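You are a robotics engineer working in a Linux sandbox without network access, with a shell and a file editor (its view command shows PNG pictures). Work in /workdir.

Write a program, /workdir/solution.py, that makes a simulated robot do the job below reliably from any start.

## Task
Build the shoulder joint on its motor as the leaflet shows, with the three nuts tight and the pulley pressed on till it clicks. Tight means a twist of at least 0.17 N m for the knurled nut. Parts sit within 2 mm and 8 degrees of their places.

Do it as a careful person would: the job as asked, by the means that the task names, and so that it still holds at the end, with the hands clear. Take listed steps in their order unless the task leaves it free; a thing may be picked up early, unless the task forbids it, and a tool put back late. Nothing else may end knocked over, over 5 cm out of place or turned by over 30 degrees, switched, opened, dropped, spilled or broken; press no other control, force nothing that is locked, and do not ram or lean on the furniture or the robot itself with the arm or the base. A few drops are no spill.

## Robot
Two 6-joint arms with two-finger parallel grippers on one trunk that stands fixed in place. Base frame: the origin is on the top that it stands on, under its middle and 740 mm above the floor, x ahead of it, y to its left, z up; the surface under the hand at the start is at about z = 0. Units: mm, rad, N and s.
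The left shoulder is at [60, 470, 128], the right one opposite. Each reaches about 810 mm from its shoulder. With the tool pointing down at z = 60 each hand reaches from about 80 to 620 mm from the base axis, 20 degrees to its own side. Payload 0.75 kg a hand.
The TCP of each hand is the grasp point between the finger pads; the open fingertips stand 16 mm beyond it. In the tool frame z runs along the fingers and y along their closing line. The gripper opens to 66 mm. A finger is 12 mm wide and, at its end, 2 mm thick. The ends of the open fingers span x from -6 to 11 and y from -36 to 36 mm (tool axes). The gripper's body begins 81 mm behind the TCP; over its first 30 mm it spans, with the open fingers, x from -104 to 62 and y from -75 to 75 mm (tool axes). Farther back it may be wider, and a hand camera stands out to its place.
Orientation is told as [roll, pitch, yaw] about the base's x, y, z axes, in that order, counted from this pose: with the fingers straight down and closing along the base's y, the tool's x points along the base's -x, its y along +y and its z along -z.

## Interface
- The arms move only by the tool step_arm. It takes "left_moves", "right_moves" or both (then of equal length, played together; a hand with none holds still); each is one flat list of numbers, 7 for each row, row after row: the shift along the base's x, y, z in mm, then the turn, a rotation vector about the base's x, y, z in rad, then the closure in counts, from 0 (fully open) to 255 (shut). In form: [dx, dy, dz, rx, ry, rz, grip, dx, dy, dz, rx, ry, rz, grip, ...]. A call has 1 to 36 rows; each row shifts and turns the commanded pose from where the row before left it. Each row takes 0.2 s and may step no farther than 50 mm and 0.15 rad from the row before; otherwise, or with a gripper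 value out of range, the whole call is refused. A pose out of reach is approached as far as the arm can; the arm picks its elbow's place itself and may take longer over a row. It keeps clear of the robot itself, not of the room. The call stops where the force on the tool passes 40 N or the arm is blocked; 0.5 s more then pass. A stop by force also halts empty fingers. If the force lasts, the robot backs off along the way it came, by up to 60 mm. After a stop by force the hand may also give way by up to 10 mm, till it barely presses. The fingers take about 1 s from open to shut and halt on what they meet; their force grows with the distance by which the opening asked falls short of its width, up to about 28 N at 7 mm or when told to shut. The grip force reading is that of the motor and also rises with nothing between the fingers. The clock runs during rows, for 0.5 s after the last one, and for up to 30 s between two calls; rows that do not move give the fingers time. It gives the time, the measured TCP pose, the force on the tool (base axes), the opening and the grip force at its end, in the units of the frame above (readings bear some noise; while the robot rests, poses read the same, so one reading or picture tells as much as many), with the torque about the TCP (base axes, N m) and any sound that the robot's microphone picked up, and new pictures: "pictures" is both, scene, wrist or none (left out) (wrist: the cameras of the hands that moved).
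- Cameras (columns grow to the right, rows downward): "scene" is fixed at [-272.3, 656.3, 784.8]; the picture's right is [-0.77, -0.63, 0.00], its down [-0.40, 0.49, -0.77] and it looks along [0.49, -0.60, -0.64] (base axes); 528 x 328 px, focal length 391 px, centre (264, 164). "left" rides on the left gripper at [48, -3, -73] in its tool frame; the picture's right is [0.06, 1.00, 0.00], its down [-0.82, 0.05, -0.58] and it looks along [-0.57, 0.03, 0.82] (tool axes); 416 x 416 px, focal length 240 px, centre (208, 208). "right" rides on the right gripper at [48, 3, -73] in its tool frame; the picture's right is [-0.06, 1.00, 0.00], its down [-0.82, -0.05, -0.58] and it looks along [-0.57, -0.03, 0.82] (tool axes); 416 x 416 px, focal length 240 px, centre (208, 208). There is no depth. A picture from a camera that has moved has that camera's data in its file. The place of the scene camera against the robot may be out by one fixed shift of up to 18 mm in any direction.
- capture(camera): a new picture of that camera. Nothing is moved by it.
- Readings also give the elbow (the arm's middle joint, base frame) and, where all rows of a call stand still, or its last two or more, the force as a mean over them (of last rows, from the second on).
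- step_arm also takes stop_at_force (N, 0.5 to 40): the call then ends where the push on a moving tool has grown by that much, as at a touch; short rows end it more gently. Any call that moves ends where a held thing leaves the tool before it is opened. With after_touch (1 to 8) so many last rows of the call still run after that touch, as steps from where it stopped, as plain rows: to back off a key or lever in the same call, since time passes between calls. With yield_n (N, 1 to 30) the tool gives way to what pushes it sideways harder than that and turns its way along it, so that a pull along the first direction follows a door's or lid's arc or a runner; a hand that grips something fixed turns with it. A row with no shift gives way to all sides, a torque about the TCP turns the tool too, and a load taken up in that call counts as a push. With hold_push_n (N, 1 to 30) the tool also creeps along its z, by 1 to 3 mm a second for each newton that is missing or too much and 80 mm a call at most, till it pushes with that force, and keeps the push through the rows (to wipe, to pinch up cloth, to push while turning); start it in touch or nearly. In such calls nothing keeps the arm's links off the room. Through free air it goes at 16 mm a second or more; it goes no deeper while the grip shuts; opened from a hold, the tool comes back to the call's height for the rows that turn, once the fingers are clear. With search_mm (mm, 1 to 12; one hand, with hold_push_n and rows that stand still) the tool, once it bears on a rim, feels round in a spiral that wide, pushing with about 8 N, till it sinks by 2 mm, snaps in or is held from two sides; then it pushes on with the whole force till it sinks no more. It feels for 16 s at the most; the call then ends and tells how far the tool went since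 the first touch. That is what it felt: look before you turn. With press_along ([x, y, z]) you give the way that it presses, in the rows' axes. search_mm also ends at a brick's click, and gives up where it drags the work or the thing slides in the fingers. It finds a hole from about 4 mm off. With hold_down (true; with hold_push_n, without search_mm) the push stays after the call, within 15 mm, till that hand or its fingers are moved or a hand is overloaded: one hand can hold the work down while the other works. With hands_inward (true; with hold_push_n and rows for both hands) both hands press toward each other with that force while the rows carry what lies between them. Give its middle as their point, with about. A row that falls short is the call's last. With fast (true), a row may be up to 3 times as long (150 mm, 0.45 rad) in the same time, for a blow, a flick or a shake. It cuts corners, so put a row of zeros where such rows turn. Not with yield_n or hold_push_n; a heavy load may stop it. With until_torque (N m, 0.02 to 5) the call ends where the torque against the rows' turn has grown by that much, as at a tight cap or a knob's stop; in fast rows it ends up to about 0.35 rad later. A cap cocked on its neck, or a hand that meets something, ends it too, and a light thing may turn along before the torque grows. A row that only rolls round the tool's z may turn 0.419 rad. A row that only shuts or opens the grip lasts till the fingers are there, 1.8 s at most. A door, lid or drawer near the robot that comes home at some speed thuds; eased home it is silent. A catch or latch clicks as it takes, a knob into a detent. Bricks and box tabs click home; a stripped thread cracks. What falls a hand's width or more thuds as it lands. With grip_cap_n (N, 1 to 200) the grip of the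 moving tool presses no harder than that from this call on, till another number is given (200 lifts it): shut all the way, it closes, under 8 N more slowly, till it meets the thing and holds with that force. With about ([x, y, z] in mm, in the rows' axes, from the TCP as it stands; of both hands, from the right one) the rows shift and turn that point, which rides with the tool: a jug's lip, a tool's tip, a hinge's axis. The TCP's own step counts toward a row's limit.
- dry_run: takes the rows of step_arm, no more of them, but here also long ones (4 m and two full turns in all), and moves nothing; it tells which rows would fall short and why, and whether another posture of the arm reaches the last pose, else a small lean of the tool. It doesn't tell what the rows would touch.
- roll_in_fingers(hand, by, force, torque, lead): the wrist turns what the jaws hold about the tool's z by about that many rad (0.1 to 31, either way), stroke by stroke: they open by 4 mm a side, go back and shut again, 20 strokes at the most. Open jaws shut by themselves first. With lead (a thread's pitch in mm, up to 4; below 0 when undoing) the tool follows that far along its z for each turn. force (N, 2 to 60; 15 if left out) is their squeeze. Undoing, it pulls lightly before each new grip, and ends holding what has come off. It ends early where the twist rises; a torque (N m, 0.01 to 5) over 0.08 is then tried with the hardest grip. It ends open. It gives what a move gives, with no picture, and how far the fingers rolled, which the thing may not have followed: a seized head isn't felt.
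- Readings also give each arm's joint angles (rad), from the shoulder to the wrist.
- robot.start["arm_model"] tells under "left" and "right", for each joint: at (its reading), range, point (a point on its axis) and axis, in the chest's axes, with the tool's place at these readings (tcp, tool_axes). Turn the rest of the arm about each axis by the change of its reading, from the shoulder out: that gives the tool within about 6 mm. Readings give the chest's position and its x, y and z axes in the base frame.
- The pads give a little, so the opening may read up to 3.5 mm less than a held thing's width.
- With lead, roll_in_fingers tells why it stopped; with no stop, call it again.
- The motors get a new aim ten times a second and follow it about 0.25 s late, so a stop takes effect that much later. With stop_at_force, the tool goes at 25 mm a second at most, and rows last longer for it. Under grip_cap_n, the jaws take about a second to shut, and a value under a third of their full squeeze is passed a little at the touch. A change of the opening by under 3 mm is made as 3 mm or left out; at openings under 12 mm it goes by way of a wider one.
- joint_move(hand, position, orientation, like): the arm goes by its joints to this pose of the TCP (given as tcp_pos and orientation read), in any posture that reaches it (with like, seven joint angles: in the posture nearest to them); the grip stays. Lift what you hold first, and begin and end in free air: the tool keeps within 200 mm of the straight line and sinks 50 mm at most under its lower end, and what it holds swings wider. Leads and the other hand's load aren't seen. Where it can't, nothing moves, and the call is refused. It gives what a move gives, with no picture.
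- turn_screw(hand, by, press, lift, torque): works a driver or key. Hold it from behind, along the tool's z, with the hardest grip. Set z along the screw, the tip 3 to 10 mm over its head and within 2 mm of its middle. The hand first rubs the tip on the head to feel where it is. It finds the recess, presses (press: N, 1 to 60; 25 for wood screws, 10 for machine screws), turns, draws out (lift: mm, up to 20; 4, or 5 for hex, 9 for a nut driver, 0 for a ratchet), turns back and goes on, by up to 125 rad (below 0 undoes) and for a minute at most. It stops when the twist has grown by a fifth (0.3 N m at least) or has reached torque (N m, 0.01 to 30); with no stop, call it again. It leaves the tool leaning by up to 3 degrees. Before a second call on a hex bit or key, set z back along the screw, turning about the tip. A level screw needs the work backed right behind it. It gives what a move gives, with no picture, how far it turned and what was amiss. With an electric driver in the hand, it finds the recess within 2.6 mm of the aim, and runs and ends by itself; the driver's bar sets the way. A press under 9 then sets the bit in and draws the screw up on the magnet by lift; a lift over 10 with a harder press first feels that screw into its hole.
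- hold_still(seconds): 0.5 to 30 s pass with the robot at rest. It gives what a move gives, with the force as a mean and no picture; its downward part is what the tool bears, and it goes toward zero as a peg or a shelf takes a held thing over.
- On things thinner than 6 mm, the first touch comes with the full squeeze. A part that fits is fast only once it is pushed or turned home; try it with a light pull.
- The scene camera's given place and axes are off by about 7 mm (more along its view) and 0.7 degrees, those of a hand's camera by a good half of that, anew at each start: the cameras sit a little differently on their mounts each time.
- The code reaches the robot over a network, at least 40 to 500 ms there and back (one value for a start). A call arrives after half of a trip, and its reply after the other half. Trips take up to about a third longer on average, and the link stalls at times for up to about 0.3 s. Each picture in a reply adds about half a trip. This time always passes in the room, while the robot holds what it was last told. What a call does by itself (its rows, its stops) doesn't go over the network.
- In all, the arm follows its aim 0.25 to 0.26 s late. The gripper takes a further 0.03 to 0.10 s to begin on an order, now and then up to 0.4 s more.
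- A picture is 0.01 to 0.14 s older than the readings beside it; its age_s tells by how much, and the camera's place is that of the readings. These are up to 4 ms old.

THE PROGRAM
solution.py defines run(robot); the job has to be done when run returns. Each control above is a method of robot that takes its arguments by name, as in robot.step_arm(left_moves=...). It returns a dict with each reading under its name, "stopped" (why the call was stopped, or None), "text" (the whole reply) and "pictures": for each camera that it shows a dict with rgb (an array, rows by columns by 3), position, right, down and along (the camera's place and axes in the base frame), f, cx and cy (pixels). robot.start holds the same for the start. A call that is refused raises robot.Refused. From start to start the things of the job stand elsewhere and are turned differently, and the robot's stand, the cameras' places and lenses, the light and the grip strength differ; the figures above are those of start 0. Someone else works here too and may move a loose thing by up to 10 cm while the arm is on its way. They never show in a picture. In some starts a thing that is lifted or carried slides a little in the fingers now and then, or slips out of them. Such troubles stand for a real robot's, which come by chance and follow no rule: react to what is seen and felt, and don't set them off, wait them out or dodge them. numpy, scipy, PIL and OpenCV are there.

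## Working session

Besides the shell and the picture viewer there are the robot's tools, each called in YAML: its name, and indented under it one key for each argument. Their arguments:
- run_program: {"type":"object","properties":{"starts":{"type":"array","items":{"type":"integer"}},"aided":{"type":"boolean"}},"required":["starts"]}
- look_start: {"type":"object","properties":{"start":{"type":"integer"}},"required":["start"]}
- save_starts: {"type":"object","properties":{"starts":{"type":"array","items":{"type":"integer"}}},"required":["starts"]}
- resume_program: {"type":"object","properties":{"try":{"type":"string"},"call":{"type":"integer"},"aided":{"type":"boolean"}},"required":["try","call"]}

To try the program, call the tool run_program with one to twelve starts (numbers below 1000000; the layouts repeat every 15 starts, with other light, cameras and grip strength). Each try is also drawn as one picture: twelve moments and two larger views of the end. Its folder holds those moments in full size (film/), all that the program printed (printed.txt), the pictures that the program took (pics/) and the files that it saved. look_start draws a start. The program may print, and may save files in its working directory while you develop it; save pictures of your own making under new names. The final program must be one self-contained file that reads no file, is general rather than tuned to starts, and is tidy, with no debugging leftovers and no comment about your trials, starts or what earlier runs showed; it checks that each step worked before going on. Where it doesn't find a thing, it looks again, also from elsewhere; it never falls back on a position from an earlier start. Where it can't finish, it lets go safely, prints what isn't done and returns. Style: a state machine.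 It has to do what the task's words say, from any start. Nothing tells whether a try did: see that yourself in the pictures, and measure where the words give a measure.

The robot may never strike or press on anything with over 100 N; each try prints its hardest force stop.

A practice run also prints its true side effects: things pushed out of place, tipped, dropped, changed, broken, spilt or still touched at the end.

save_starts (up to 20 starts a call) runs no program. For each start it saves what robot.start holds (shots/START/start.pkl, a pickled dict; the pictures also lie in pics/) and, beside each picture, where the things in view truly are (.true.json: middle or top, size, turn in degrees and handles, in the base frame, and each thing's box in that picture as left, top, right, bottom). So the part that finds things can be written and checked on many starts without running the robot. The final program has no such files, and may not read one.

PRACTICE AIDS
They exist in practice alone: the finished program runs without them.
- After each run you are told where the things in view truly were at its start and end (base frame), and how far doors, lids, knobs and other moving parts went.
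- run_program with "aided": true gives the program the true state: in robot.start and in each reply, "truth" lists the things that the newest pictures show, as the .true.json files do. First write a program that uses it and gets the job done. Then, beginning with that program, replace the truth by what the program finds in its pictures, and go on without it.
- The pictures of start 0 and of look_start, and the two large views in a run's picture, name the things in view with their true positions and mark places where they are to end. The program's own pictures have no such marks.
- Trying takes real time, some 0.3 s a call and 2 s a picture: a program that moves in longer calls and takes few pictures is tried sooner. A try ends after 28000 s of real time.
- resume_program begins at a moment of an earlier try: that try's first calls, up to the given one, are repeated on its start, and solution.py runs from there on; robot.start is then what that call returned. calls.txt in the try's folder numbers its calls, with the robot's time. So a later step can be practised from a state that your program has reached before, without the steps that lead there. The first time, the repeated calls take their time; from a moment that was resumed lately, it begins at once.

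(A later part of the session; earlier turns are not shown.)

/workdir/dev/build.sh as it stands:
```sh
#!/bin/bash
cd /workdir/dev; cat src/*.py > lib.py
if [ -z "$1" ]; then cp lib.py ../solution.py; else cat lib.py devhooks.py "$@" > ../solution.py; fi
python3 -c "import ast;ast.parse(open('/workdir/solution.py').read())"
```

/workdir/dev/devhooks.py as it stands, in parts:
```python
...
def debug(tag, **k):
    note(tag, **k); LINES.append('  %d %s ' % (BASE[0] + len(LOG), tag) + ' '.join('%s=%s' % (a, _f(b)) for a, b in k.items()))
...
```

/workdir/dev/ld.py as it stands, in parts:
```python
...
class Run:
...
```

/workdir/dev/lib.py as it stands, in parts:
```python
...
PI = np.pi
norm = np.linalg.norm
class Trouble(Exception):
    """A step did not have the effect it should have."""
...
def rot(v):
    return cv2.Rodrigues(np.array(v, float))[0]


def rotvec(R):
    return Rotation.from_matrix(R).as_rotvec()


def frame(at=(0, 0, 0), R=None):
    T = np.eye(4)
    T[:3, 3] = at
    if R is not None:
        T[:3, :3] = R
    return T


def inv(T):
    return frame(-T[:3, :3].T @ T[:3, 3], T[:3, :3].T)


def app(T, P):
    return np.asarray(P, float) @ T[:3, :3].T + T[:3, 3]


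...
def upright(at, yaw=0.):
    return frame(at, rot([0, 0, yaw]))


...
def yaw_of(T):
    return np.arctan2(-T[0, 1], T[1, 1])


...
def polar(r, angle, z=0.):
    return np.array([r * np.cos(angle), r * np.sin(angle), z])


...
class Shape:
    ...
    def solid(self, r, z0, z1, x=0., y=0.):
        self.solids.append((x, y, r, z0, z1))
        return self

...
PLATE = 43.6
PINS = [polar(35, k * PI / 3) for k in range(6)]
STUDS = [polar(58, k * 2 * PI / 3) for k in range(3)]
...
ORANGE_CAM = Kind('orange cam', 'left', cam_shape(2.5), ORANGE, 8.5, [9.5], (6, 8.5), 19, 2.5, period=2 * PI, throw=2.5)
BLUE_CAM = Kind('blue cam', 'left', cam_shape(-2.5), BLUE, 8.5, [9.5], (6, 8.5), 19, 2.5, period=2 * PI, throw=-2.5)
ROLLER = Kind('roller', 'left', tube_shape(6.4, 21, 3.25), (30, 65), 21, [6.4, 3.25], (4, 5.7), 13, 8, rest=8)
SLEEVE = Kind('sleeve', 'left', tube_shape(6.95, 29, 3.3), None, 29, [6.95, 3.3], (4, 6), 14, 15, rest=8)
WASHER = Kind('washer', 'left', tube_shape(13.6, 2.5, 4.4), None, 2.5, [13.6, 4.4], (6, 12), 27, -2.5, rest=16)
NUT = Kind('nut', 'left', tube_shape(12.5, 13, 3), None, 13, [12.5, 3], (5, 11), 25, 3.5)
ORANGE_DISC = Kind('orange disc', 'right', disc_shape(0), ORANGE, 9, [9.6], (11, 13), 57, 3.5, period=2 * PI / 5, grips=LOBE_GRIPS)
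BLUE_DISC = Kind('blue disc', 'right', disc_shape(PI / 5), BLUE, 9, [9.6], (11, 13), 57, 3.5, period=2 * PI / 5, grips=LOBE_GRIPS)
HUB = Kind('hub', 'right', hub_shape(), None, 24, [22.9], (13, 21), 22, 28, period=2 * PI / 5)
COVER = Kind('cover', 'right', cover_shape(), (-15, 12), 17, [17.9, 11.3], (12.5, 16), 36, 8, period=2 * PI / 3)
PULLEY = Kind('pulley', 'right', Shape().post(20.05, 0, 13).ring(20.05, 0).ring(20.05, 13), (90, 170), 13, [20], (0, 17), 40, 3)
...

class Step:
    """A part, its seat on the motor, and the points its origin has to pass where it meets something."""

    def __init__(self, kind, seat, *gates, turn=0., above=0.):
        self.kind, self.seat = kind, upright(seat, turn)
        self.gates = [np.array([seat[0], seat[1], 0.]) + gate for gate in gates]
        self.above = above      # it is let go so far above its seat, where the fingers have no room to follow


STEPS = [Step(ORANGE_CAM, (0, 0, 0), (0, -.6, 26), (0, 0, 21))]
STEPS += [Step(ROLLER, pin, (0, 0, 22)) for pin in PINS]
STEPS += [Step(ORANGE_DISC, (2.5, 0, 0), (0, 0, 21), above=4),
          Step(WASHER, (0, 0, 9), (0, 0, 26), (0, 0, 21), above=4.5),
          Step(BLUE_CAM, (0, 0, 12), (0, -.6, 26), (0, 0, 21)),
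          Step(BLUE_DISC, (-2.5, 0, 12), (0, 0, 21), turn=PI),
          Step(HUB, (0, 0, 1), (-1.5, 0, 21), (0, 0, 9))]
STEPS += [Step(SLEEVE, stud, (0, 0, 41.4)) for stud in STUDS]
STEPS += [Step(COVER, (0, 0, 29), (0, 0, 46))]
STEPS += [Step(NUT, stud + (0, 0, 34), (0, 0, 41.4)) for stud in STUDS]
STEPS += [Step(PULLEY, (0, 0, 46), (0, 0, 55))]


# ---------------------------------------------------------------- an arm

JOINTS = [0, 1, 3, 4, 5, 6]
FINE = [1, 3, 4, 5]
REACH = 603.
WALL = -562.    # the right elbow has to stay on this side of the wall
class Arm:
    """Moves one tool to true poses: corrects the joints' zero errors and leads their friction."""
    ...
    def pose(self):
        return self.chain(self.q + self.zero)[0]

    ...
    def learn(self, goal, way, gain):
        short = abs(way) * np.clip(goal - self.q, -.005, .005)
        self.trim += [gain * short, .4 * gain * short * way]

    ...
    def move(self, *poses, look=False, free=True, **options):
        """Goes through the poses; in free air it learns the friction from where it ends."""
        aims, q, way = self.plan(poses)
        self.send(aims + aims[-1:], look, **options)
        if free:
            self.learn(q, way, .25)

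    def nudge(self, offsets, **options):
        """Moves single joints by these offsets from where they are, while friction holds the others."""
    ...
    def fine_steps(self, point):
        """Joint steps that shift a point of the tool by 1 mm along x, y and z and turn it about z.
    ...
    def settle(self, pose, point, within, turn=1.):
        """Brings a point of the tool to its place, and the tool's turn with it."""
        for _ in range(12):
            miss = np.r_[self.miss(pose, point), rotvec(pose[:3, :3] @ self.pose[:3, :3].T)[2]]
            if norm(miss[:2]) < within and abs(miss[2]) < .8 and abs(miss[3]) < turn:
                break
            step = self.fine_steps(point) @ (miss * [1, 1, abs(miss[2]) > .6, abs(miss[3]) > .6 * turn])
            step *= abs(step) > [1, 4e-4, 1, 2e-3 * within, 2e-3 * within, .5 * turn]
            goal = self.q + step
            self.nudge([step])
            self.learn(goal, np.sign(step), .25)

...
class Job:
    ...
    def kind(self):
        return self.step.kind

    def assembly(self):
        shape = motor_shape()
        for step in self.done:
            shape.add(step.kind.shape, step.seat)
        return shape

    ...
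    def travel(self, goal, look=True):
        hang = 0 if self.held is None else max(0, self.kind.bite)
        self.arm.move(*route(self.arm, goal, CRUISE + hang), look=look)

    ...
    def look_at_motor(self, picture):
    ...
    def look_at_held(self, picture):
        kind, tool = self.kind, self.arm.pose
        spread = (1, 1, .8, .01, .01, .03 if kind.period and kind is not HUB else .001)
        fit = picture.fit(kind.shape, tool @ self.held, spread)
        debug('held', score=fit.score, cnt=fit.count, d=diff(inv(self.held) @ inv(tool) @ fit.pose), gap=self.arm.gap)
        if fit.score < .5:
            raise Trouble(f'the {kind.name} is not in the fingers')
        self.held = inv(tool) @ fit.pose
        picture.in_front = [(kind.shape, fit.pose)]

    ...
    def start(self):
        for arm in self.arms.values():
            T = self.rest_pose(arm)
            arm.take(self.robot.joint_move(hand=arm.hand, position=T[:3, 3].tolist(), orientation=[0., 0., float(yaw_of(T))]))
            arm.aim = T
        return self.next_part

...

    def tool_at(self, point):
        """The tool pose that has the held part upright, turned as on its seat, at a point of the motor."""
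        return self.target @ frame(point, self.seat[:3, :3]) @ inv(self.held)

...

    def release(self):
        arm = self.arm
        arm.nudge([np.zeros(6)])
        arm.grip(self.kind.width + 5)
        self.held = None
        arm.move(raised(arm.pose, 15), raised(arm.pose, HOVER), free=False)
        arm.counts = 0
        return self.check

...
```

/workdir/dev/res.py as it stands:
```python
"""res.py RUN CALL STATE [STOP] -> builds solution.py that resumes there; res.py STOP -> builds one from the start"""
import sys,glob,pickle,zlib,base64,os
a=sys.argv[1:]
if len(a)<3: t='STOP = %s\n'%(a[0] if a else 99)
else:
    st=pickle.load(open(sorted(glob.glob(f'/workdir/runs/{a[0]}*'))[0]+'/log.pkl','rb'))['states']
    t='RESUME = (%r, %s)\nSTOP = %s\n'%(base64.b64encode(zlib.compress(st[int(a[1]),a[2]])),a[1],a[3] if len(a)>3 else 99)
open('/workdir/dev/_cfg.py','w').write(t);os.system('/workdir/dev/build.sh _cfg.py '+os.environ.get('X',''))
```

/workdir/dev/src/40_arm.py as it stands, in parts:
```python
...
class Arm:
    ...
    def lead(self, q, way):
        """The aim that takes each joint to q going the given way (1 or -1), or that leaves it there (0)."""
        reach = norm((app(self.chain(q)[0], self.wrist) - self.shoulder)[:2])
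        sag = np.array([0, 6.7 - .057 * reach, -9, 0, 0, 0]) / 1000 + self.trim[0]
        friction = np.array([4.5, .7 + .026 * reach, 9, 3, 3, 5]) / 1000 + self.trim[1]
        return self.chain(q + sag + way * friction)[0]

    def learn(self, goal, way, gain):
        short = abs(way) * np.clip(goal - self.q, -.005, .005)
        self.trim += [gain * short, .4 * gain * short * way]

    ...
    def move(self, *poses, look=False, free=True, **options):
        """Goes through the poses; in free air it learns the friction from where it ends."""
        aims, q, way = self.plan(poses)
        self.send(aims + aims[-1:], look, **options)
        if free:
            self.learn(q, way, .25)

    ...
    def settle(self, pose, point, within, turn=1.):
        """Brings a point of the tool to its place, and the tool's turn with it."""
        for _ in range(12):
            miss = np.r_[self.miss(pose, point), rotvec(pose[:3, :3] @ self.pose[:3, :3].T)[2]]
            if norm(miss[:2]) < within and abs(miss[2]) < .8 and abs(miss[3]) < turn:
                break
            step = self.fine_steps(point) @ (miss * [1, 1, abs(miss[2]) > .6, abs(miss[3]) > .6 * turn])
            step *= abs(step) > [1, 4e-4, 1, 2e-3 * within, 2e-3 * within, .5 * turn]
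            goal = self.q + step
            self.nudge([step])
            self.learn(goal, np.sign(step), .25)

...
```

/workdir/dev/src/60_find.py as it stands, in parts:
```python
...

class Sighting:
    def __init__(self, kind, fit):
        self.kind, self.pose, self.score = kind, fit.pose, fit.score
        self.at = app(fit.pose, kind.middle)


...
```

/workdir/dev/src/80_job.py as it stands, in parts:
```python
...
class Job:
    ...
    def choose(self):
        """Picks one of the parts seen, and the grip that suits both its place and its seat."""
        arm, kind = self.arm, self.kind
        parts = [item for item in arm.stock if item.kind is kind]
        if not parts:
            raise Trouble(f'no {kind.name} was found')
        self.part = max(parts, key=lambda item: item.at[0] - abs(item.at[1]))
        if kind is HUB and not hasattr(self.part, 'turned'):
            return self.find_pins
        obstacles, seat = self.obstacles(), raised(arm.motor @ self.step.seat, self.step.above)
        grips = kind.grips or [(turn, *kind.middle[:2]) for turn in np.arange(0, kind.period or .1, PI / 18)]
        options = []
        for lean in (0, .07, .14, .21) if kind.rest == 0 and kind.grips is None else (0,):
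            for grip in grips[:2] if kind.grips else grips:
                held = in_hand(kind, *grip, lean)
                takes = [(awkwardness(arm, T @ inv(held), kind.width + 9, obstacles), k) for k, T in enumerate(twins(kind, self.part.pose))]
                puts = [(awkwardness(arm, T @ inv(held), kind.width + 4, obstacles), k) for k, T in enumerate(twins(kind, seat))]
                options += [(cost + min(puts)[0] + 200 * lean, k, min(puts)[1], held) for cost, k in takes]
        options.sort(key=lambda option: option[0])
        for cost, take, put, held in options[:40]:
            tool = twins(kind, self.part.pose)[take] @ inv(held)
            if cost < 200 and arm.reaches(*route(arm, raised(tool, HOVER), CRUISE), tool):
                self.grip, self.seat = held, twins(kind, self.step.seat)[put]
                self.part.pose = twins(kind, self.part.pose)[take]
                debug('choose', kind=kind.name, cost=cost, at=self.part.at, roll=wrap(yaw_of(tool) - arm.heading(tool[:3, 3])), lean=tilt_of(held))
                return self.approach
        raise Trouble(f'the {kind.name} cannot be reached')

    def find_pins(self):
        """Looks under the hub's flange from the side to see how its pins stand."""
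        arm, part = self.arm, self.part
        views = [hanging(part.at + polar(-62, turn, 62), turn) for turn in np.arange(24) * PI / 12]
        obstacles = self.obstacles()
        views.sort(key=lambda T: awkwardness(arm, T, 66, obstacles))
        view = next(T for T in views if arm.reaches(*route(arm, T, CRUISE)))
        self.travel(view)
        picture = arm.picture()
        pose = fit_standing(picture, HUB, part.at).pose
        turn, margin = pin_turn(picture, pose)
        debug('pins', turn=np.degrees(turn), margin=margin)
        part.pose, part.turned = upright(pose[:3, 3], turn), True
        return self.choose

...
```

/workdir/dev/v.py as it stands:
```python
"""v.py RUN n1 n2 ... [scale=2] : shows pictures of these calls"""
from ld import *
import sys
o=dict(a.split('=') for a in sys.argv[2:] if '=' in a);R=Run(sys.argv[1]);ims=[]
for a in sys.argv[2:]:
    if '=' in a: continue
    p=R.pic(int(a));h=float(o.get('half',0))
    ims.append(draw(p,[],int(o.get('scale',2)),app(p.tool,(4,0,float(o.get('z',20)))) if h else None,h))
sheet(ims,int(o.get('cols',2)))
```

```bash
cd /workdir/dev; python3 - <<'EOF'
import re
p='src/30_models.py';s=open(p).read()
a=s.index('class Step:')
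s=s[:a]+'''class Step:
    """A part, its seat on the motor, and the points its origin has to pass where it meets something."""

    def __init__(self, kind, seat, *gates, turn=0., above=0., rock=None, lean=0., twist=0.):
        self.kind, self.seat = kind, upright(seat, turn)
        self.gates = [np.array([seat[0], seat[1], 0.]) + gate for gate in gates]
        self.above = above      # it is let go so far above its seat, where the fingers have no room to follow
        self.rock = rock        # the direction in which it is rocked in, if one is better than the others
        self.lean = lean        # it starts tilted by so much, low in that direction
        self.twist = twist      # how far it is twisted to and fro where it sticks


STEPS = [Step(ORANGE_CAM, (0, 0, 0), (0, -.6, 26), (0, 0, 21), twist=.04)]
STEPS += [Step(ROLLER, pin, (0, 0, 22)) for pin in PINS]
STEPS += [Step(ORANGE_DISC, (2.5, 0, 0), (-1.3, .75, 23.5), (0, 0, 19.5), (0, 0, 9), above=4.5, rock=-PI / 6, lean=.1),
          Step(WASHER, (0, 0, 9), (0, 0, 26), (0, 0, 21), above=5),
          Step(BLUE_CAM, (0, 0, 12), (0, -.6, 26), (0, 0, 21), twist=.04),
          Step(BLUE_DISC, (-2.5, 0, 12), (1.3, -.75, 23.5), (0, 0, 19.5), turn=PI, above=2, rock=5 * PI / 6, lean=.1),
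          Step(HUB, (0, 0, 1), (-2, 0, 21), (0, 0, 9), rock=0., twist=.03)]
STEPS += [Step(SLEEVE, stud, (0, 0, 41.4)) for stud in STUDS]
STEPS += [Step(COVER, (0, 0, 29), (0, 0, 46), (0, 0, 41.4), twist=.015)]
STEPS += [Step(NUT, stud + (0, 0, 34), (0, 0, 41.4)) for stud in STUDS]
STEPS += [Step(PULLEY, (0, 0, 46), (0, 0, 55))]
'''
open(p,'w').write(s)

p='src/80_job.py';s=open(p).read()
a=s.index('    def tool_at(self, point):');b=s.index('    def release(self):')
s=s[:a]+'''    def tool_at(self, point, lean=0.):
        """The tool pose that has the held part at a point of the motor, turned as on its seat."""
        tilt = rot(polar(lean, (self.step.rock or 0) + PI / 2))
        return self.target @ frame(point, tilt @ self.seat[:3, :3]) @ inv(self.held)

    def where(self):
        """The held part's origin in the motor's frame."""
        return (inv(self.target) @ self.arm.pose @ self.held)[:3, 3]

    def look_at_both(self):
        picture = self.arm.picture()
        self.look_at_held(picture)
        self.target = self.look_at_motor(picture)

    def shift(self, path):
        """Leads the held part through these small offsets (x, y, z, turn) from where it is."""
        steps = self.arm.fine_steps(self.held[:3, 3]) @ frame(R=self.target[:3, :3])
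        self.arm.nudge([steps @ offset for offset in path])

    def sink(self, goal, rocking=False):
        """Lowers the held part to a point, pressing lightly; where it sticks, it is rocked from side to side."""
        step, strokes = self.step, 0
        while strokes < 14:
            miss = goal - self.where()
            if miss[2] > -.7:
                return True
            turn = rotvec(self.tool_at(goal)[:3, :3] @ self.arm.pose[:3, :3].T)[2] * bool(self.kind.period)
            if rocking:
                way = strokes * .8 * PI if step.rock is None else step.rock + strokes * PI
                side = miss + polar(2.5, way)
                turn += step.twist * (0, 1, 1, 0, -1, -1)[strokes % 6]
                self.shift([(side[0] * k, side[1] * k, -min(2, 3.5 * k), turn * k) for k in (.2, .4, .6, .8, 1, 1)])
            else:
                self.shift([(miss[0], miss[1], max(miss[2] - .5, -5) * k, turn) for k in (.3, .7, 1)])
            sunk = (goal - self.where() - miss)[2]
            debug('rock' if rocking else 'sink', off=self.where() - goal, z=self.where()[2], Fz=self.arm.reply[self.arm.hand + '_ft_force'][2])
            strokes += rocking
            rocking = sunk < 1.2 or (rocking and step.rock is not None)
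        return False

    def carry(self):
        top = max(solid[4] for solid in self.assembly().solids)
        self.target = self.arm.motor
        self.travel(self.tool_at((*self.step.gates[0][:2], top + 8), self.step.lean))
        self.look_at_both()
        return self.align

    def align(self):
        arm, step = self.arm, self.step
        arm.move(self.tool_at(step.gates[0] + (0, 0, 3.5), step.lean), look=True)
        self.look_at_both()
        arm.settle(self.tool_at(step.gates[0] + (0, 0, 2.5), step.lean), self.held[:3, 3], .55, .01 if self.kind.period else 1.)
        debug('hover', off=self.where() - step.gates[0])
        return self.insert

    def insert(self):
        arm, step = self.arm, self.step
        bottom = step.seat[:3, 3] + (0, 0, step.above)
        for gate in step.gates + [bottom + (0, 0, 2)]:
            first = gate is step.gates[0]
            while self.where()[2] > gate[2] + 4 and not first:
                before = self.where()[2]
                arm.move(self.tool_at((*gate[:2], max(before - 8, gate[2] + 1)), step.lean / 2), free=False)
                debug('down', off=self.where() - gate, z=self.where()[2], Fz=arm.reply[arm.hand + '_ft_force'][2])
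                if before - self.where()[2] < 1.5:
                    break
            depth = 1.2 if first and step.lean else 1. if gate[2] == bottom[2] + 2 else 2.7
            if not self.sink(gate - (0, 0, depth), step.rock is not None and not first):
                raise Trouble(f'the {self.kind.name} does not go on')
        return self.release

'''+s[b:]
s=s.replace("spread = (1, 1, .8, .01, .01, .03 if kind.period and kind is not HUB else .001)","spread = (1, 1, .8, .03, .03, .03 if kind.period and kind is not HUB else .001)")
open(p,'w').write(s)
p='src/40_arm.py';s=open(p).read()
s=s.replace("        self.trim += [gain * short, .4 * gain * short * way]","        self.trim = np.clip(self.trim + [gain * short, .4 * gain * short * way], -TRIM, TRIM)")
s=s.replace("REACH = 603.","TRIM = np.array([[8, 15, 15, 6, 6, 6], [3, 6, 5, 2, 2, 3]]) / 1000\nREACH = 603.")
s=s.replace("for _ in range(12):\n            miss = np.r_","for _ in range(8):\n            miss = np.r_")
open(p,'w').write(s)
EOF
cat > tr.py <<'EOF'
from lib import *
import pickle,glob,sys
np.set_printoptions(precision=1,suppress=True,linewidth=200)
st=pickle.load(open(sorted(glob.glob(f'/workdir/runs/{sys.argv[1]}*'))[0]+'/log.pkl','rb'))['states']
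for (n,s),b in st.items():
    if s=='check':
        d=pickle.loads(b);h=d['hand'];print(n,h,*(d['arms'][h]['trim'][1]*1000))
EOF
python3 tr.py 014; python3 tr.py 016
```

```text
48 left [ 0.7 -1.6  2.5  0.2 -1.8 -0.3] [-0.  -0.6 -1.3 -0.1  0.6 -1.7]
71 left [ 1.1  0.1 -0.6 -0.8  0.1  0.8] [-0.8  0.1 -2.5 -0.  -0.4 -2.4]
97 left [ 1.7  1.8 -2.3 -0.2  1.5  0.6] [-0.6  0.  -3.2 -1.  -0.4 -1.5]
126 left [ 1.5  0.7 -2.3  0.8  3.3  1.9] [-0.5 -0.6 -3.2 -0.4 -1.1 -1.6]
149 left [ 1.8  2.5 -2.7  0.5  3.4  1.4] [-0.9 -0.9 -3.4 -1.8 -0.1 -2.8]
177 left [ 0.7  4.  -3.9  0.9  1.5  3.4] [-1.2 -1.2 -3.9 -1.5 -0.7 -3.6]
205 left [-0.1  2.7 -2.2  0.9  3.9  1.6] [-0.8 -2.5 -3.2 -1.5 -0.6 -3.6]
249 right [-0.7  2.7 -4.7 -3.3  3.9  0.7] [-0.3 -0.3 -0.8 -1.1 -1.  -1.5]
329 right [-1.6  2.3 -4.7  1.4  4.5  0. ] [-0.3  0.4 -0.8 -2.2 -1.4 -1.8]
435 left [-0.4  2.9 -4.4  1.   9.3  1.6] [-0.7  1.5 -3.1 -0.7 -0.2 -3.2]
554 left [ 0.7 18.4 -6.7 -0.5  0.2  7.2] [-1.1  2.4 -3.   3.  11.6 -1.5]
```

```bash
cd /workdir/dev; python3 - <<'EOF'
p='src/40_arm.py';s=open(p).read()
s=s.replace('''    def learn(self, goal, way, gain):
        short = abs(way) * np.clip(goal - self.q, -.005, .005)
        self.trim = np.clip(self.trim + [gain * short, .4 * gain * short * way], -TRIM, TRIM)''','''    def learn(self, goal, way):
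        """Corrects the sag and friction by how far the joints fell short in free air."""
        short = .15 * abs(way) * np.clip(goal - self.q, -.006, .006)
        self.trim = np.clip(self.trim + [short, .4 * short * way], -TRIM, TRIM)''')
s=s.replace("self.learn(q, way, .25)","self.learn(q, way)").replace("self.learn(goal, np.sign(step), .25)","self.learn(goal, np.sign(step))")
s=s.replace("9, 3, 3, 5]) / 1000","8, 2.5, 2.8, 3.5]) / 1000")
open(p,'w').write(s)
p='src/80_job.py';s=open(p).read()
s=s.replace("if kind is HUB and not hasattr(self.part, 'turned'):","if kind is HUB and not self.part.turn_known:").replace("part.pose, part.turned = upright","part.pose, part.turn_known = upright")
open(p,'w').write(s)
p='src/60_find.py';s=open(p).read()
s=s.replace("class Sighting:\n","class Sighting:\n    turn_known = False\n\n")
open(p,'w').write(s)
EOF
python3 res.py 016 436 next_part 16
```

```text
(no output)
```

resume_program:
  try: "016_start0"
  call: 436
  aided: true

```text
start 0: the program ran to its end; ended at 908 s after 88 calls; force stops 0; side effects: joint sleeve1 is still touched; picture: runs/017_start0/film.png
truly, at the start (base frame, mm): shoulder motor middle [174.0, -16.0, 43.0], turned -85.0 degrees; brass roller middle [-9.0, 258.0, 19.0], turned -76.0 degrees; brass roller middle [4.0, 210.0, 19.0], turned -76.0 degrees; brass roller middle [16.0, 162.0, 19.0], turned -76.0 degrees; brass roller middle [29.0, 113.0, 19.0], turned -76.0 degrees; brass roller middle [40.0, 271.0, 19.0], turned -76.0 degrees; brass roller middle [52.0, 222.0, 19.0], turned -76.0 degrees; spacer sleeve middle [65.0, 174.0, 23.0], turned -76.0 degrees; spacer sleeve middle [77.0, 126.0, 23.0], turned -76.0 degrees; spacer sleeve middle [88.0, 283.0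, 23.0], turned -76.0 degrees; nylon washer middle [126.0, 138.0, 17.0], turned -76.0 degrees; orange cam middle [286.0, 122.0, 5.0], turned -99.0 degrees; orange lobed disc middle [89.0, -174.0, 5.0], turned -96.0 degrees; blue cam middle [188.0, 218.0, 5.0], turned -83.0 degrees; blue lobed disc middle [174.0, -147.0, 5.0], turned -102.0 degrees; output hub middle [-11.0, -253.0, 27.0], turned -86.0 degrees
truly, at the end (base frame, mm): shoulder motor middle [174.0, -16.0, 43.0], turned -85.0 degrees; spacer sleeve middle [65.0, 183.0, 23.0], turned -77.0 degrees; spacer sleeve middle [76.0, 136.0, 66.0], turned -77.0 degrees; spacer sleeve middle [91.0, 293.0, 23.0], turned -77.0 degrees; three-armed cover middle [303.0, -194.0, 9.0], turned -86.0 degrees; knurled nut middle [312.0, 170.0, 7.0], turned -91.0 degrees; knurled nut middle [261.0, 243.0, 7.0], turned -67.0 degrees; knurled nut middle [261.0, 385.0, 7.0], turned -58.0 degrees; belt pulley middle [143.0, -298.0, 8.0], turned -86.0 degrees; peg board middle [60.0, 208.0, 11.0], turned -77.0 degrees; filament spool middle [535.0, -480.0, 31.0], turned -71.0 degrees; leaflet middle [533.0, -18.0, 133.0], turned -93.0 degrees
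EXC Trouble('a pose is out of reach')
done 12 real 256
```

```bash
cd /workdir; cat runs/017*/trace.txt | cut -c1-150
```

```text
436 NEXT_PART blue cam t=0
436 CHOOSE blue cam t=0
  437 choose kind=blue cam cost=16.17 at=[197.88 218.18 -0.07] roll=-0.09 lean=0.00
437 APPROACH blue cam t=0
  438 refit score=0.93 cnt=158 d=[-0.39 0.91 0.03 -0.00 -0.00 3.44] z=-0.04
438 TAKE blue cam t=753.2
  440 refit score=0.88 cnt=160 d=[0.09 0.09 0.05 -0.00 -0.01 1.10] z=0.01
  444 take gap=17.80 force=27.60 off=[-0.70 0.10 0.50]
  445 held score=0.83 cnt=103 d=[0.24 0.16 -0.32 -0.60 0.24 -0.07] gap=17.80
445 CARRY blue cam t=763.1
  446 held score=0.83 cnt=103 d=[0.03 -0.05 -0.06 -0.31 -0.02 -0.28] gap=17.80
  446 motor score=0.68 cnt=1386 d=[-0.07 0.30 -0.02 0.02 0.04 -0.01]
446 ALIGN blue cam t=767.8
  447 held score=0.83 cnt=103 d=[-0.02 -0.04 0.07 -0.29 -0.17 -0.12] gap=17.80
  447 motor score=0.63 cnt=1305 d=[-0.04 0.32 -0.20 -0.03 0.01 0.01]
  455 hover off=[-2.22 -0.46 0.54]
455 INSERT blue cam t=777.6
  456 sink off=[-0.96 -0.37 -1.74] z=21.56 Fz=2.80
  457 sink off=[-0.24 -0.37 1.59] z=19.89 Fz=5.20
  458 sink off=[0.11 -0.09 -1.10] z=17.20 Fz=3.40
  459 sink off=[0.32 -0.12 -0.71] z=12.29 Fz=3.90
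459 RELEASE blue cam t=783.3
462 CHECK blue cam t=788.1
  463 motor score=0.69 cnt=2071 d=[-0.02 0.14 0.15 0.08 0.04 -0.05]
  463 check score=0.89 cnt=79 d=[0.02 -0.03 -0.04 0.03 0.03 0.18]
463 NEXT_PART blue disc t=789.9
464 CHOOSE blue disc t=794.3
  465 choose kind=blue disc cost=68.50 at=[171.85 -149.12 -0.63] roll=0.42 lean=0.00
465 APPROACH blue disc t=794.3
  466 refit score=0.93 cnt=493 d=[-0.50 0.28 -0.51 0.02 0.00 -0.03] z=-1.14
466 TAKE blue disc t=798.9
  468 refit score=0.90 cnt=480 d=[-0.37 -0.05 0.33 -0.07 0.02 0.18] z=-0.81
  470 take gap=55.90 force=28.10 off=[0.05 0.31 -0.57]
  471 held score=0.85 cnt=450 d=[-0.11 0.55 -0.31 0.37 0.05 0.71] gap=55.90
471 CARRY blue disc t=806.6
  472 held score=0.83 cnt=450 d=[-0.02 -0.12 0.16 -0.65 0.12 -0.02] gap=55.90
  472 motor score=0.66 cnt=710 d=[-0.44 -0.68 -0.11 -0.11 -0.08 -0.01]
472 ALIGN blue disc t=813.9
  473 held score=0.88 cnt=449 d=[-0.03 -0.15 0.24 -0.21 -0.01 -0.04] gap=55.90
  473 motor score=0.64 cnt=764 d=[-0.44 -0.53 0.11 -0.12 -0.11 0.04]
  475 hover off=[0.18 -0.02 2.20]
475 INSERT blue disc t=817.9
  476 sink off=[-0.81 0.18 0.99] z=23.29 Fz=2.80
  477 sink off=[0.14 -0.26 -0.06] z=22.24 Fz=1.30
  478 rock off=[-0.59 0.94 4.83] z=21.63 Fz=-3.20
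  479 rock off=[0.42 -0.66 3.81] z=20.61 Fz=2.80
  480 rock off=[-0.87 0.54 3.31] z=20.11 Fz=0.50
  481 rock off=[0.64 -0.35 0.30] z=17.10 Fz=2.90
  482 rock off=[-0.41 0.40 0.34] z=15.34 Fz=-1.40
482 RELEASE blue disc t=830.8
485 CHECK blue disc t=835.1
  486 motor score=0.69 cnt=1816 d=[-0.49 -0.45 -0.10 -0.04 0.01 -0.05]
  486 check score=0.92 cnt=374 d=[-0.17 -0.08 -0.38 0.12 -0.00 0.40]
486 NEXT_PART hub t=836.4
486 CHOOSE hub t=836.4
486 FIND_PINS hub t=836.4
  488 pins turn=58.08 margin=0.24
488 CHOOSE hub t=844.0
  489 choose kind=hub cost=0.73 at=[-13.72 -255.47 -0.41] roll=-0.36 lean=0.00
489 APPROACH hub t=844.0
  490 refit score=0.75 cnt=445 d=[-0.05 -0.89 -0.02 0.02 0.00 -0.00] z=-0.64
490 TAKE hub t=848.8
  492 refit score=0.70 cnt=349 d=[-0.30 0.23 0.72 -0.07 0.02 -0.00] z=0.08
  495 take gap=20.60 force=27.50 off=[-0.60 -0.23 0.41]
  496 held score=0.64 cnt=298 d=[0.22 -0.11 -0.53 -0.39 -0.06 0.00] gap=20.60
496 CARRY hub t=857.3
  497 held score=0.71 cnt=298 d=[-0.74 -0.31 -0.20 -0.45 0.91 0.00] gap=20.60
  497 motor score=0.73 cnt=1035 d=[0.04 0.40 -0.12 -0.03 0.04 -0.01]
497 ALIGN hub t=862.8
  498 held score=0.71 cnt=297 d=[-0.07 -0.21 -0.21 -0.30 0.18 0.00] gap=20.60
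  498 motor score=0.71 cnt=1014 d=[-0.14 -0.20 -0.05 -0.16 0.08 -0.00]
  501 hover off=[-0.28 0.26 3.08]
501 INSERT hub t=867.9
  502 sink off=[-0.89 0.34 1.09] z=19.39 Fz=1.60
  503 sink off=[-1.05 0.26 0.20] z=18.50 Fz=2.10
  504 down off=[1.04 -0.39 0.74] z=9.74 Fz=-1.00
  505 rock off=[1.92 -0.29 2.06] z=8.36 Fz=1.20
  506 rock off=[-0.99 -0.13 0.82] z=7.12 Fz=-1.00
  507 rock off=[0.62 -0.40 -1.08] z=5.22 Fz=-4.80
  508 rock off=[0.74 -0.40 1.75] z=3.75 Fz=0.80
  509 rock off=[-0.66 -0.23 0.34] z=2.34 Fz=-0.20
509 RELEASE hub t=882.3
512 CHECK hub t=886.3
  513 motor score=0.64 cnt=2041 d=[-0.08 0.22 0.19 -0.17 -0.03 0.04]
  513 check score=0.80 cnt=449 d=[-0.05 0.11 1.68 0.38 -0.90 -0.00]
513 NEXT_PART sleeve t=887.5
514 CHOOSE sleeve t=891.7
  515 choose kind=sleeve cost=5.09 at=[86.61 126.29 7.87] roll=-0.08 lean=0.00
515 APPROACH sleeve t=891.7
  516 refit score=0.81 cnt=123 d=[-7.93 1.54 -0.27 0.02 -0.02 -0.00] z=7.60
516 TAKE sleeve t=896.6
  518 refit score=0.80 cnt=134 d=[0.06 -0.05 -0.25 0.05 -0.06 -0.00] z=7.35
  523 take gap=12.80 force=28.20 off=[-0.19 0.11 -0.20]
  524 held score=0.89 cnt=79 d=[0.22 -0.06 -0.06 0.15 -0.34 -0.00] gap=12.80
524 CARRY sleeve t=907.4
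Traceback (most recent call last):
  File "solution.py", line 1252, in run
    state = job.advance(state) if hasattr(job, 'advance') else state()
                                                               ~~~~~^^
  File "solution.py", line 1135, in carry
    self.travel(self.tool_at((*self.step.gates[0][:2], top + 8), self.step.lean))
    ~~~~~~~~~~~^^^^^^^^^^^^^^^^^^^^^^^^^^^^^^^^^^^^^^^^^^^^^^^^^^^^^^^^^^^^^^^^^^
  File "solution.py", line 951, in travel
    self.arm.move(*route(self.arm, goal, CRUISE + hang), look=look)
    ~~~~~~~~~~~~~^^^^^^^^^^^^^^^^^^^^^^^^^^^^^^^^^^^^^^^^^^^^^^^^^^
  File "solution.py", line 656, in move
    aims, q, way = self.plan(poses)
                   ~~~~~~~~~^^^^^^^
  File "solution.py", line 636, in plan
    new = self.off_wall(T, q)
  File "solution.py", line 577, in off_wall
    q = self.joints(frame(T[:3, 3], rot(k * axis) @ T[:3, :3]), q)
  File "solution.py", line 571, in joints
    return self.solve(T, q + self.zero) - self.zero
           ~~~~~~~~~~^^^^^^^^^^^^^^^^^^
  File "solution.py", line 543, in solve
    raise Trouble('a pose is out of reach')
<run_path>.Trouble: a pose is out of reach
```

```bash
cd /workdir/dev; cat > g1.py <<'EOF'
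from ld import *
class Rb: pass
for k in range(15):
    r=Rb();r.start=pickle.load(open(f'/workdir/shots/{k}/start.pkl','rb'))
    L,R=Arm(r,'left'),Arm(r,'right')
    things={}
    for f in glob.glob(f'/workdir/shots/{k}/pics/*.true.json'):
        d=json.load(open(f));d=d if isinstance(d,list) else d.get('things',d)
        for t in d: things.setdefault(t['name'],[]).append(t)
    m=things['shoulder motor'][0];M=upright((*m['middle'][:2],PLATE),np.radians(m.get('turn_deg',m.get('turn',0))))
    st=[app(M,s) for s in STUDS]
    print(k,m['middle'],round(np.degrees(yaw_of(M))),'shoulders',L.shoulder,R.shoulder,'studs L',[int(norm((s-L.shoulder)[:2])) for s in st],'R',[int(norm((s-R.shoulder)[:2])) for s in st])
print(L.wrist,m)
EOF
python3 g1.py; python3 - <<'EOF'
import sys;sys.path.insert(0,'/workdir/dev')
from ld import *
R=Run('017')
for l in R.log:
    if 446<=l['n']<=459 and l['name']=='step_arm':
        r=l['reply'];print(l['n'],r['left_tcp_pos'],np.array(r['left_orientation'])*1000,r['left_ft_force'],np.array(l['args']['left_moves']).reshape(-1,7)[:,:6].sum(0)*[1,1,1,1e3,1e3,1e3])
EOF
python3 v.py 017 463 486 498 513 scale=3 half=135 cols=2
```

```text
446 [179.9, -6.0, 110.5] [   -4.    44. -1106.] [1.1, -0.1, 3.6] [ -17.41 -226.78   42.95   14.25   -6.8   -57.22]
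447 [180.7, -5.7, 90.5] [    2.    42. -1103.] [1.1, -2.1, 2.9] [  0.36  -0.42 -18.73   0.88  -5.99   5.56]
448 [179.9, -6.8, 93.3] [   -5.    31. -1103.] [3.2, -11.8, 0.2] [  1.58  -1.63  14.96 -39.44  -3.89   2.46]
449 [179.7, -5.3, 88.7] [   -2.    40. -1103.] [-1.9, 6.9, 0.4] [  0.47   0.91 -15.04  27.64   2.77  -1.49]
450 [180.4, -6.5, 93.0] [   -5.    19. -1103.] [2.9, -10.2, -0.9] [ -0.33  -0.72  14.32 -33.78  -6.17   0.61]
451 [179.4, -5.7, 89.4] [   -9.    22. -1105.] [-1.5, 3.8, 1.1] [  0.15   0.96 -14.64  23.03   4.25   0.09]
452 [179.8, -6.2, 90.6] [   -9.    16. -1101.] [3.1, -11.6, 0.4] [  0.3   -0.39  13.6  -34.11  -8.95   5.36]
453 [180.2, -6.1, 89.4] [   -9.    12. -1101.] [0.7, -4.0, -0.4] [ 0.03  0.21 -7.33 12.9   2.87 -3.73]
454 [180.5, -6.4, 91.9] [   -9.     5. -1101.] [3.5, -12.3, -0.2] [ -0.25  -0.12   7.22 -19.12  -2.22   0.67]
455 [179.7, -4.6, 88.9] [  -10.     9. -1100.] [1.1, -1.4, 3.6] [ -0.54   0.57 -14.11  26.38   8.32   0.65]
456 [179.9, -5.8, 83.9] [  -10.     7. -1100.] [-0.2, 0.0, 2.8] [ 0.02  0.09 -6.14 -0.13  0.    4.1 ]
457 [180.5, -6.4, 82.2] [   -7.     3. -1095.] [-0.1, 3.1, 5.2] [ 0.57 -0.07 -4.99  3.94 -2.78  0.22]
458 [180.8, -6.7, 79.5] [   -7.     2. -1095.] [1.1, -2.8, 3.4] [-0.02  0.03 -0.03 -1.63 -2.01  0.17]
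459 [180.8, -6.9, 74.6] [   -7.     2. -1095.] [0.8, -1.0, 3.9] [ 0.05 -0.12 -5.26  3.98  1.81  0.14]Traceback (most recent call last):
  File "/workdir/dev/g1.py", line 10, in <module>
    m=things['shoulder motor'][0];M=upright((*m['middle'][:2],PLATE),np.radians(m.get('turn_deg',m.get('turn',0))))
                                              ~^^^^^^^^^^
KeyError: 'middle'
```

View /workdir/tmp/m.png

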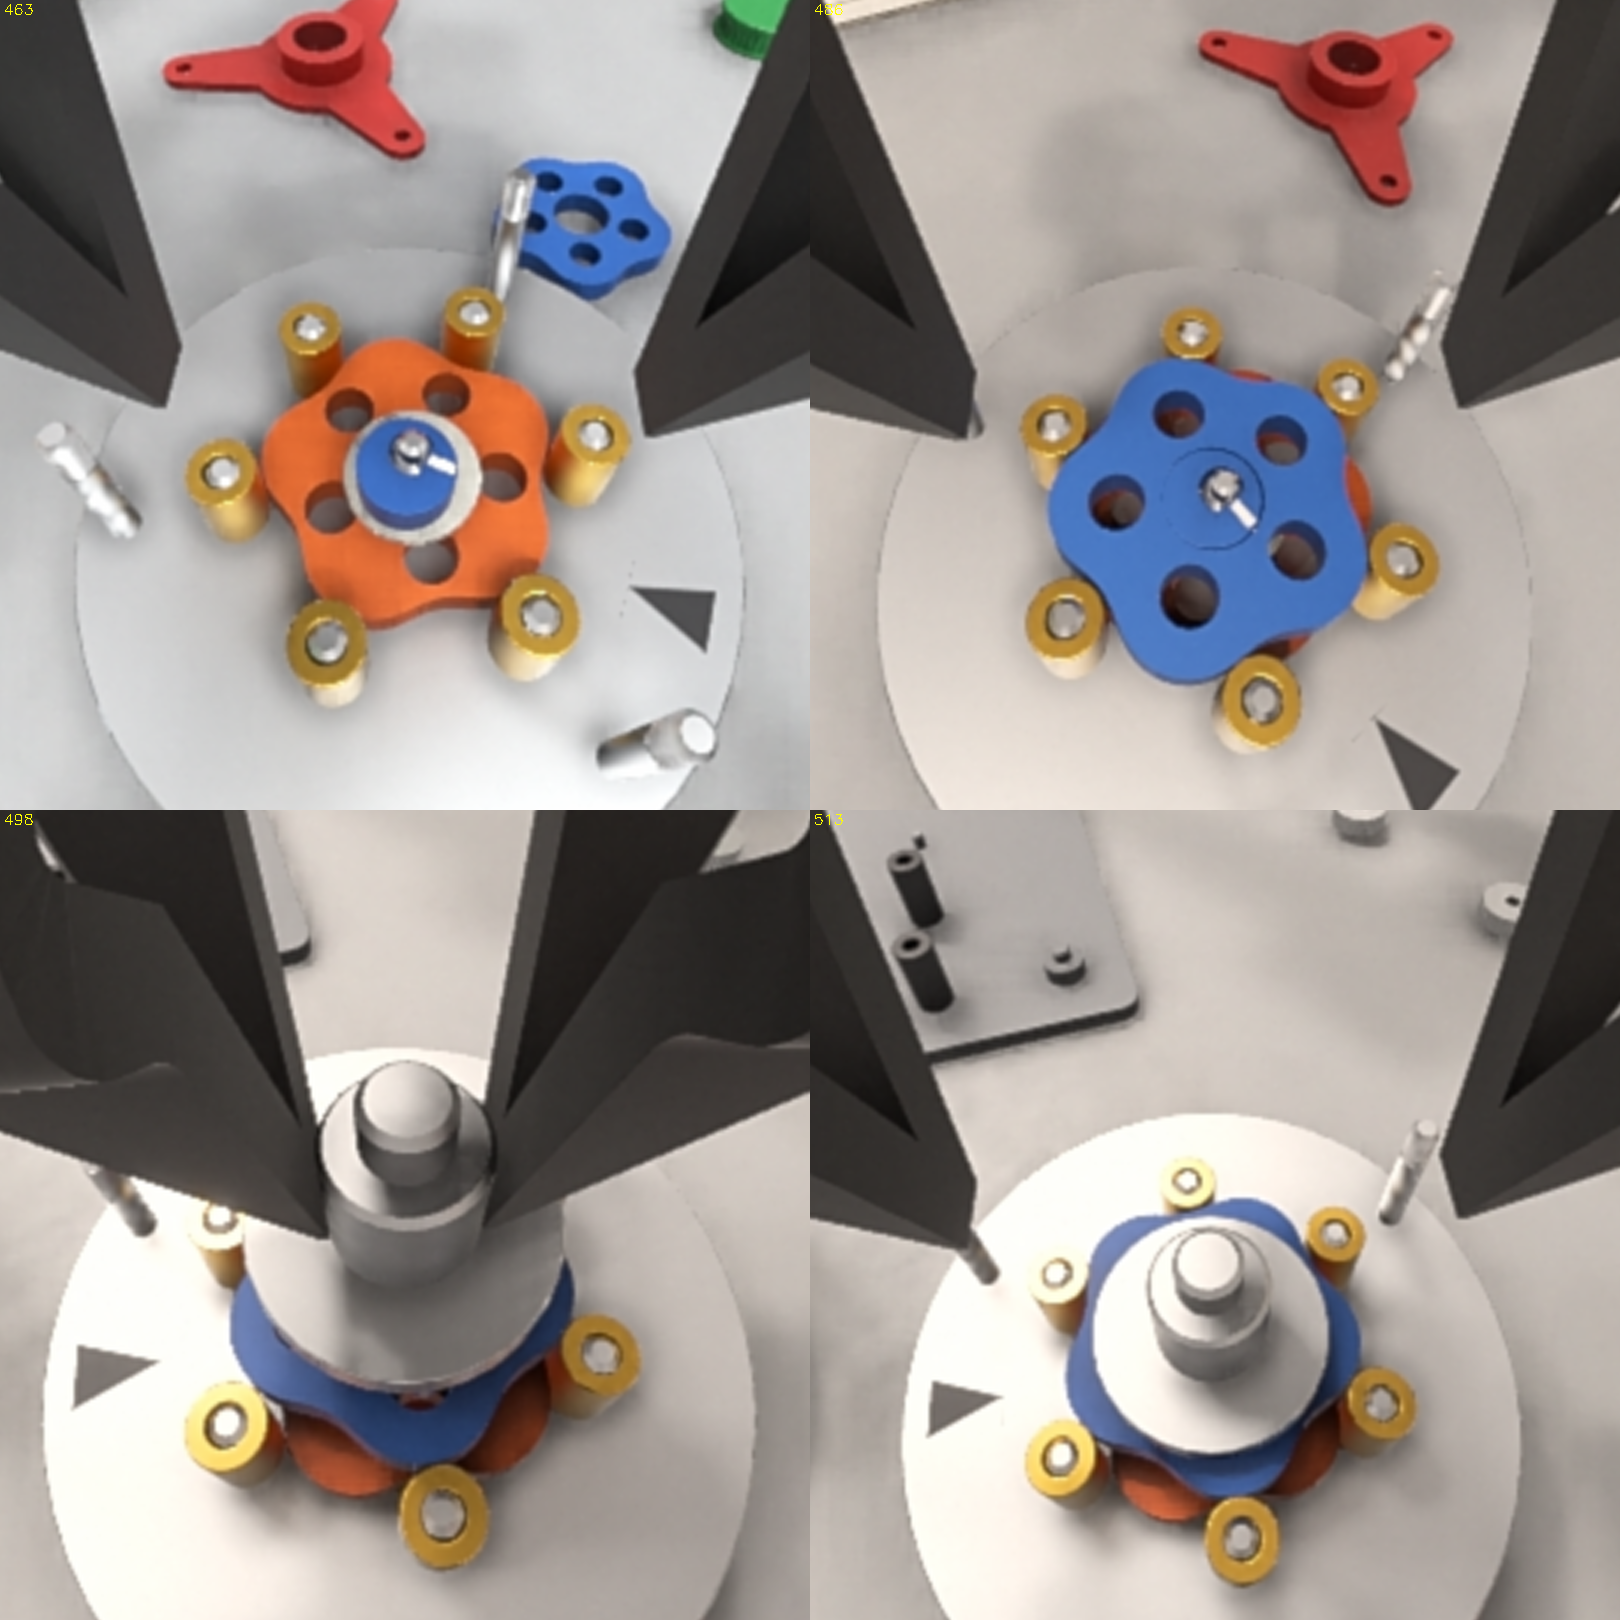

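```bash
cd /workdir/dev; sed -i "s/m\['middle'\]/m.get('middle',m.get('top'))/g" g1.py; python3 - <<'EOF'
import sys;sys.path.insert(0,'/workdir/dev')
from ld import *
R=Run('017')
for l in R.log:
    if 446<=l['n']<=456 and l['name']=='step_arm':
        r=l['reply'];print(l['n'],np.array(r['left_joint angles'])*1000)
for l in R.log:
    if l['n'] in(463,486,513,516): print(l['n'],[(t['name'],t.get('middle',t.get('top')),t.get('size')) for t in l['reply'].get('truth',[]) if 'roller' not in t['name']])
print(json.load(open('/workdir/shots/0/pics/000_scene.true.json'))[:2] if 0 else open(glob.glob('/workdir/shots/0/pics/*scene.true.json')[0]).read()[:700])
EOF
python3 g1.py
```

```text
446 [1319.  529.    0. 1199.   12. 1456.  211.]
447 [1319.  543.    0. 1243.    7. 1398.  215.]
448 [1319.  536.    0. 1246.   12. 1389.  213.]
449 [1319.  539.    0. 1253.   10. 1388.  215.]
450 [1319.  525.    0. 1262.   10. 1372.  213.]
451 [1319.  527.    0. 1274.   12. 1361.  211.]
452 [1319.  524.    0. 1276.   12. 1356.  215.]
453 [1319.  524.    0. 1281.   10. 1349.  215.]
454 [1319.  517.    0. 1283.   10. 1346.  215.]
455 [1319.  515.    0. 1295.   12. 1339.  215.]
456 [1319.  522.    0. 1300.   12. 1325.  215.]
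463 [('shoulder motor', None, [136.0, 136.0, 85.0]), ('spacer sleeve', None, [14.0, 13.0, 29.0]), ('spacer sleeve', None, [14.0, 13.0, 29.0]), ('spacer sleeve', None, [14.0, 13.0, 29.0]), ('nylon washer', None, [27.0, 26.0, 3.0]), ('orange lobed disc', None, [58.0, 59.0, 9.0]), ('blue cam', None, [19.0, 19.0, 9.0]), ('blue lobed disc', None, [58.0, 59.0, 9.0]), ('output hub', None, [46.0, 44.0, 54.0]), ('three-armed cover', None, [105.0, 118.0, 17.0])]
486 [('shoulder motor', None, [136.0, 136.0, 85.0]), ('spacer sleeve', None, [14.0, 13.0, 29.0]), ('spacer sleeve', None, [14.0, 13.0, 29.0]), ('spacer sleeve', None, [14.0, 13.0, 29.0]), ('nylon washer', None, [27.0, 26.0, 3.0]), ('orange lobed disc', None, [58.0, 59.0, 9.0]), ('blue cam', None, [19.0, 19.0, 9.0]), ('blue lobed disc', None, [58.0, 59.0, 9.0]), ('output hub', None, [46.0, 44.0, 54.0]), ('three-armed cover', None, [105.0, 118.0, 17.0])]
513 [('shoulder motor', None, [136.0, 136.0, 85.0]), ('spacer sleeve', None, [14.0, 13.0, 29.0]), ('spacer sleeve', None, [14.0, 13.0, 29.0]), ('spacer sleeve', None, [14.0, 13.0, 29.0]), ('nylon washer', None, [27.0, 26.0, 3.0]), ('orange lobed disc', None, [58.0, 59.0, 9.0]), ('blue cam', None, [19.0, 19.0, 9.0]), ('blue lobed disc', None, [58.0, 59.0, 9.0]), ('output hub', None, [46.0, 44.0, 54.0]), ('three-armed cover', None, [105.0, 118.0, 17.0])]
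516 [('shoulder motor', None, [136.0, 136.0, 85.0]), ('spacer sleeve', None, [14.0, 13.0, 29.0]), ('spacer sleeve', None, [14.0, 13.0, 29.0]), ('spacer sleeve', None, [14.0, 13.0, 29.0]), ('nylon washer', None, [27.0, 26.0, 3.0]), ('orange lobed disc', None, [58.0, 59.0, 9.0]), ('blue cam', None, [19.0, 19.0, 9.0]), ('blue lobed disc', None, [58.0, 59.0, 9.0]), ('output hub', None, [46.0, 44.0, 54.0]), ('three-armed cover', None, [105.0, 118.0, 17.0])]
{"time_s": 0.0, "things": [{"name": "shoulder motor", "centre": [174.0, -16.0, 43.0], "size": [136.0, 136.0, 85.0], "yaw": -85.0, "tilt": 0, "foot_top_z": [0.0, 85.0], "box": [270, 162, 319, 212]}, {"name": "brass roller", "centre": [-9.0, 258.0, 19.0], "size": [13.0, 12.0, 21.0], "yaw": -76.0, "tilt": 0, "foot_top_z": [8.0, 29.0], "box": [285, 292, 291, 302]}, {"name": "brass roller", "centre": [4.0, 210.0, 19.0], "size": [13.0, 12.0, 21.0], "yaw": -76.0, "tilt": 0, "foot_top_z": [8.0, 29.0], "box": [293, 274, 299, 284]}, {"name": "brass roller", "centre": [16.0, 162.0, 19.0], "size": [13.0, 12.0, 21.0], "yaw": -76.0, "tilt": 0, "foot_top_z": [8.0, 29.0], "box": [301, 257, 307, 267]}, {"namTraceback (most recent call last):
  File "/workdir/dev/g1.py", line 10, in <module>
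    m=things['shoulder motor'][0];M=upright((*m.get('middle',m.get('top'))[:2],PLATE),np.radians(m.get('turn_deg',m.get('turn',0))))
                                              ~~~~~~~~~~~~~~~~~~~~~~~~~~~~^^^^
TypeError: 'NoneType' object is not subscriptable
```

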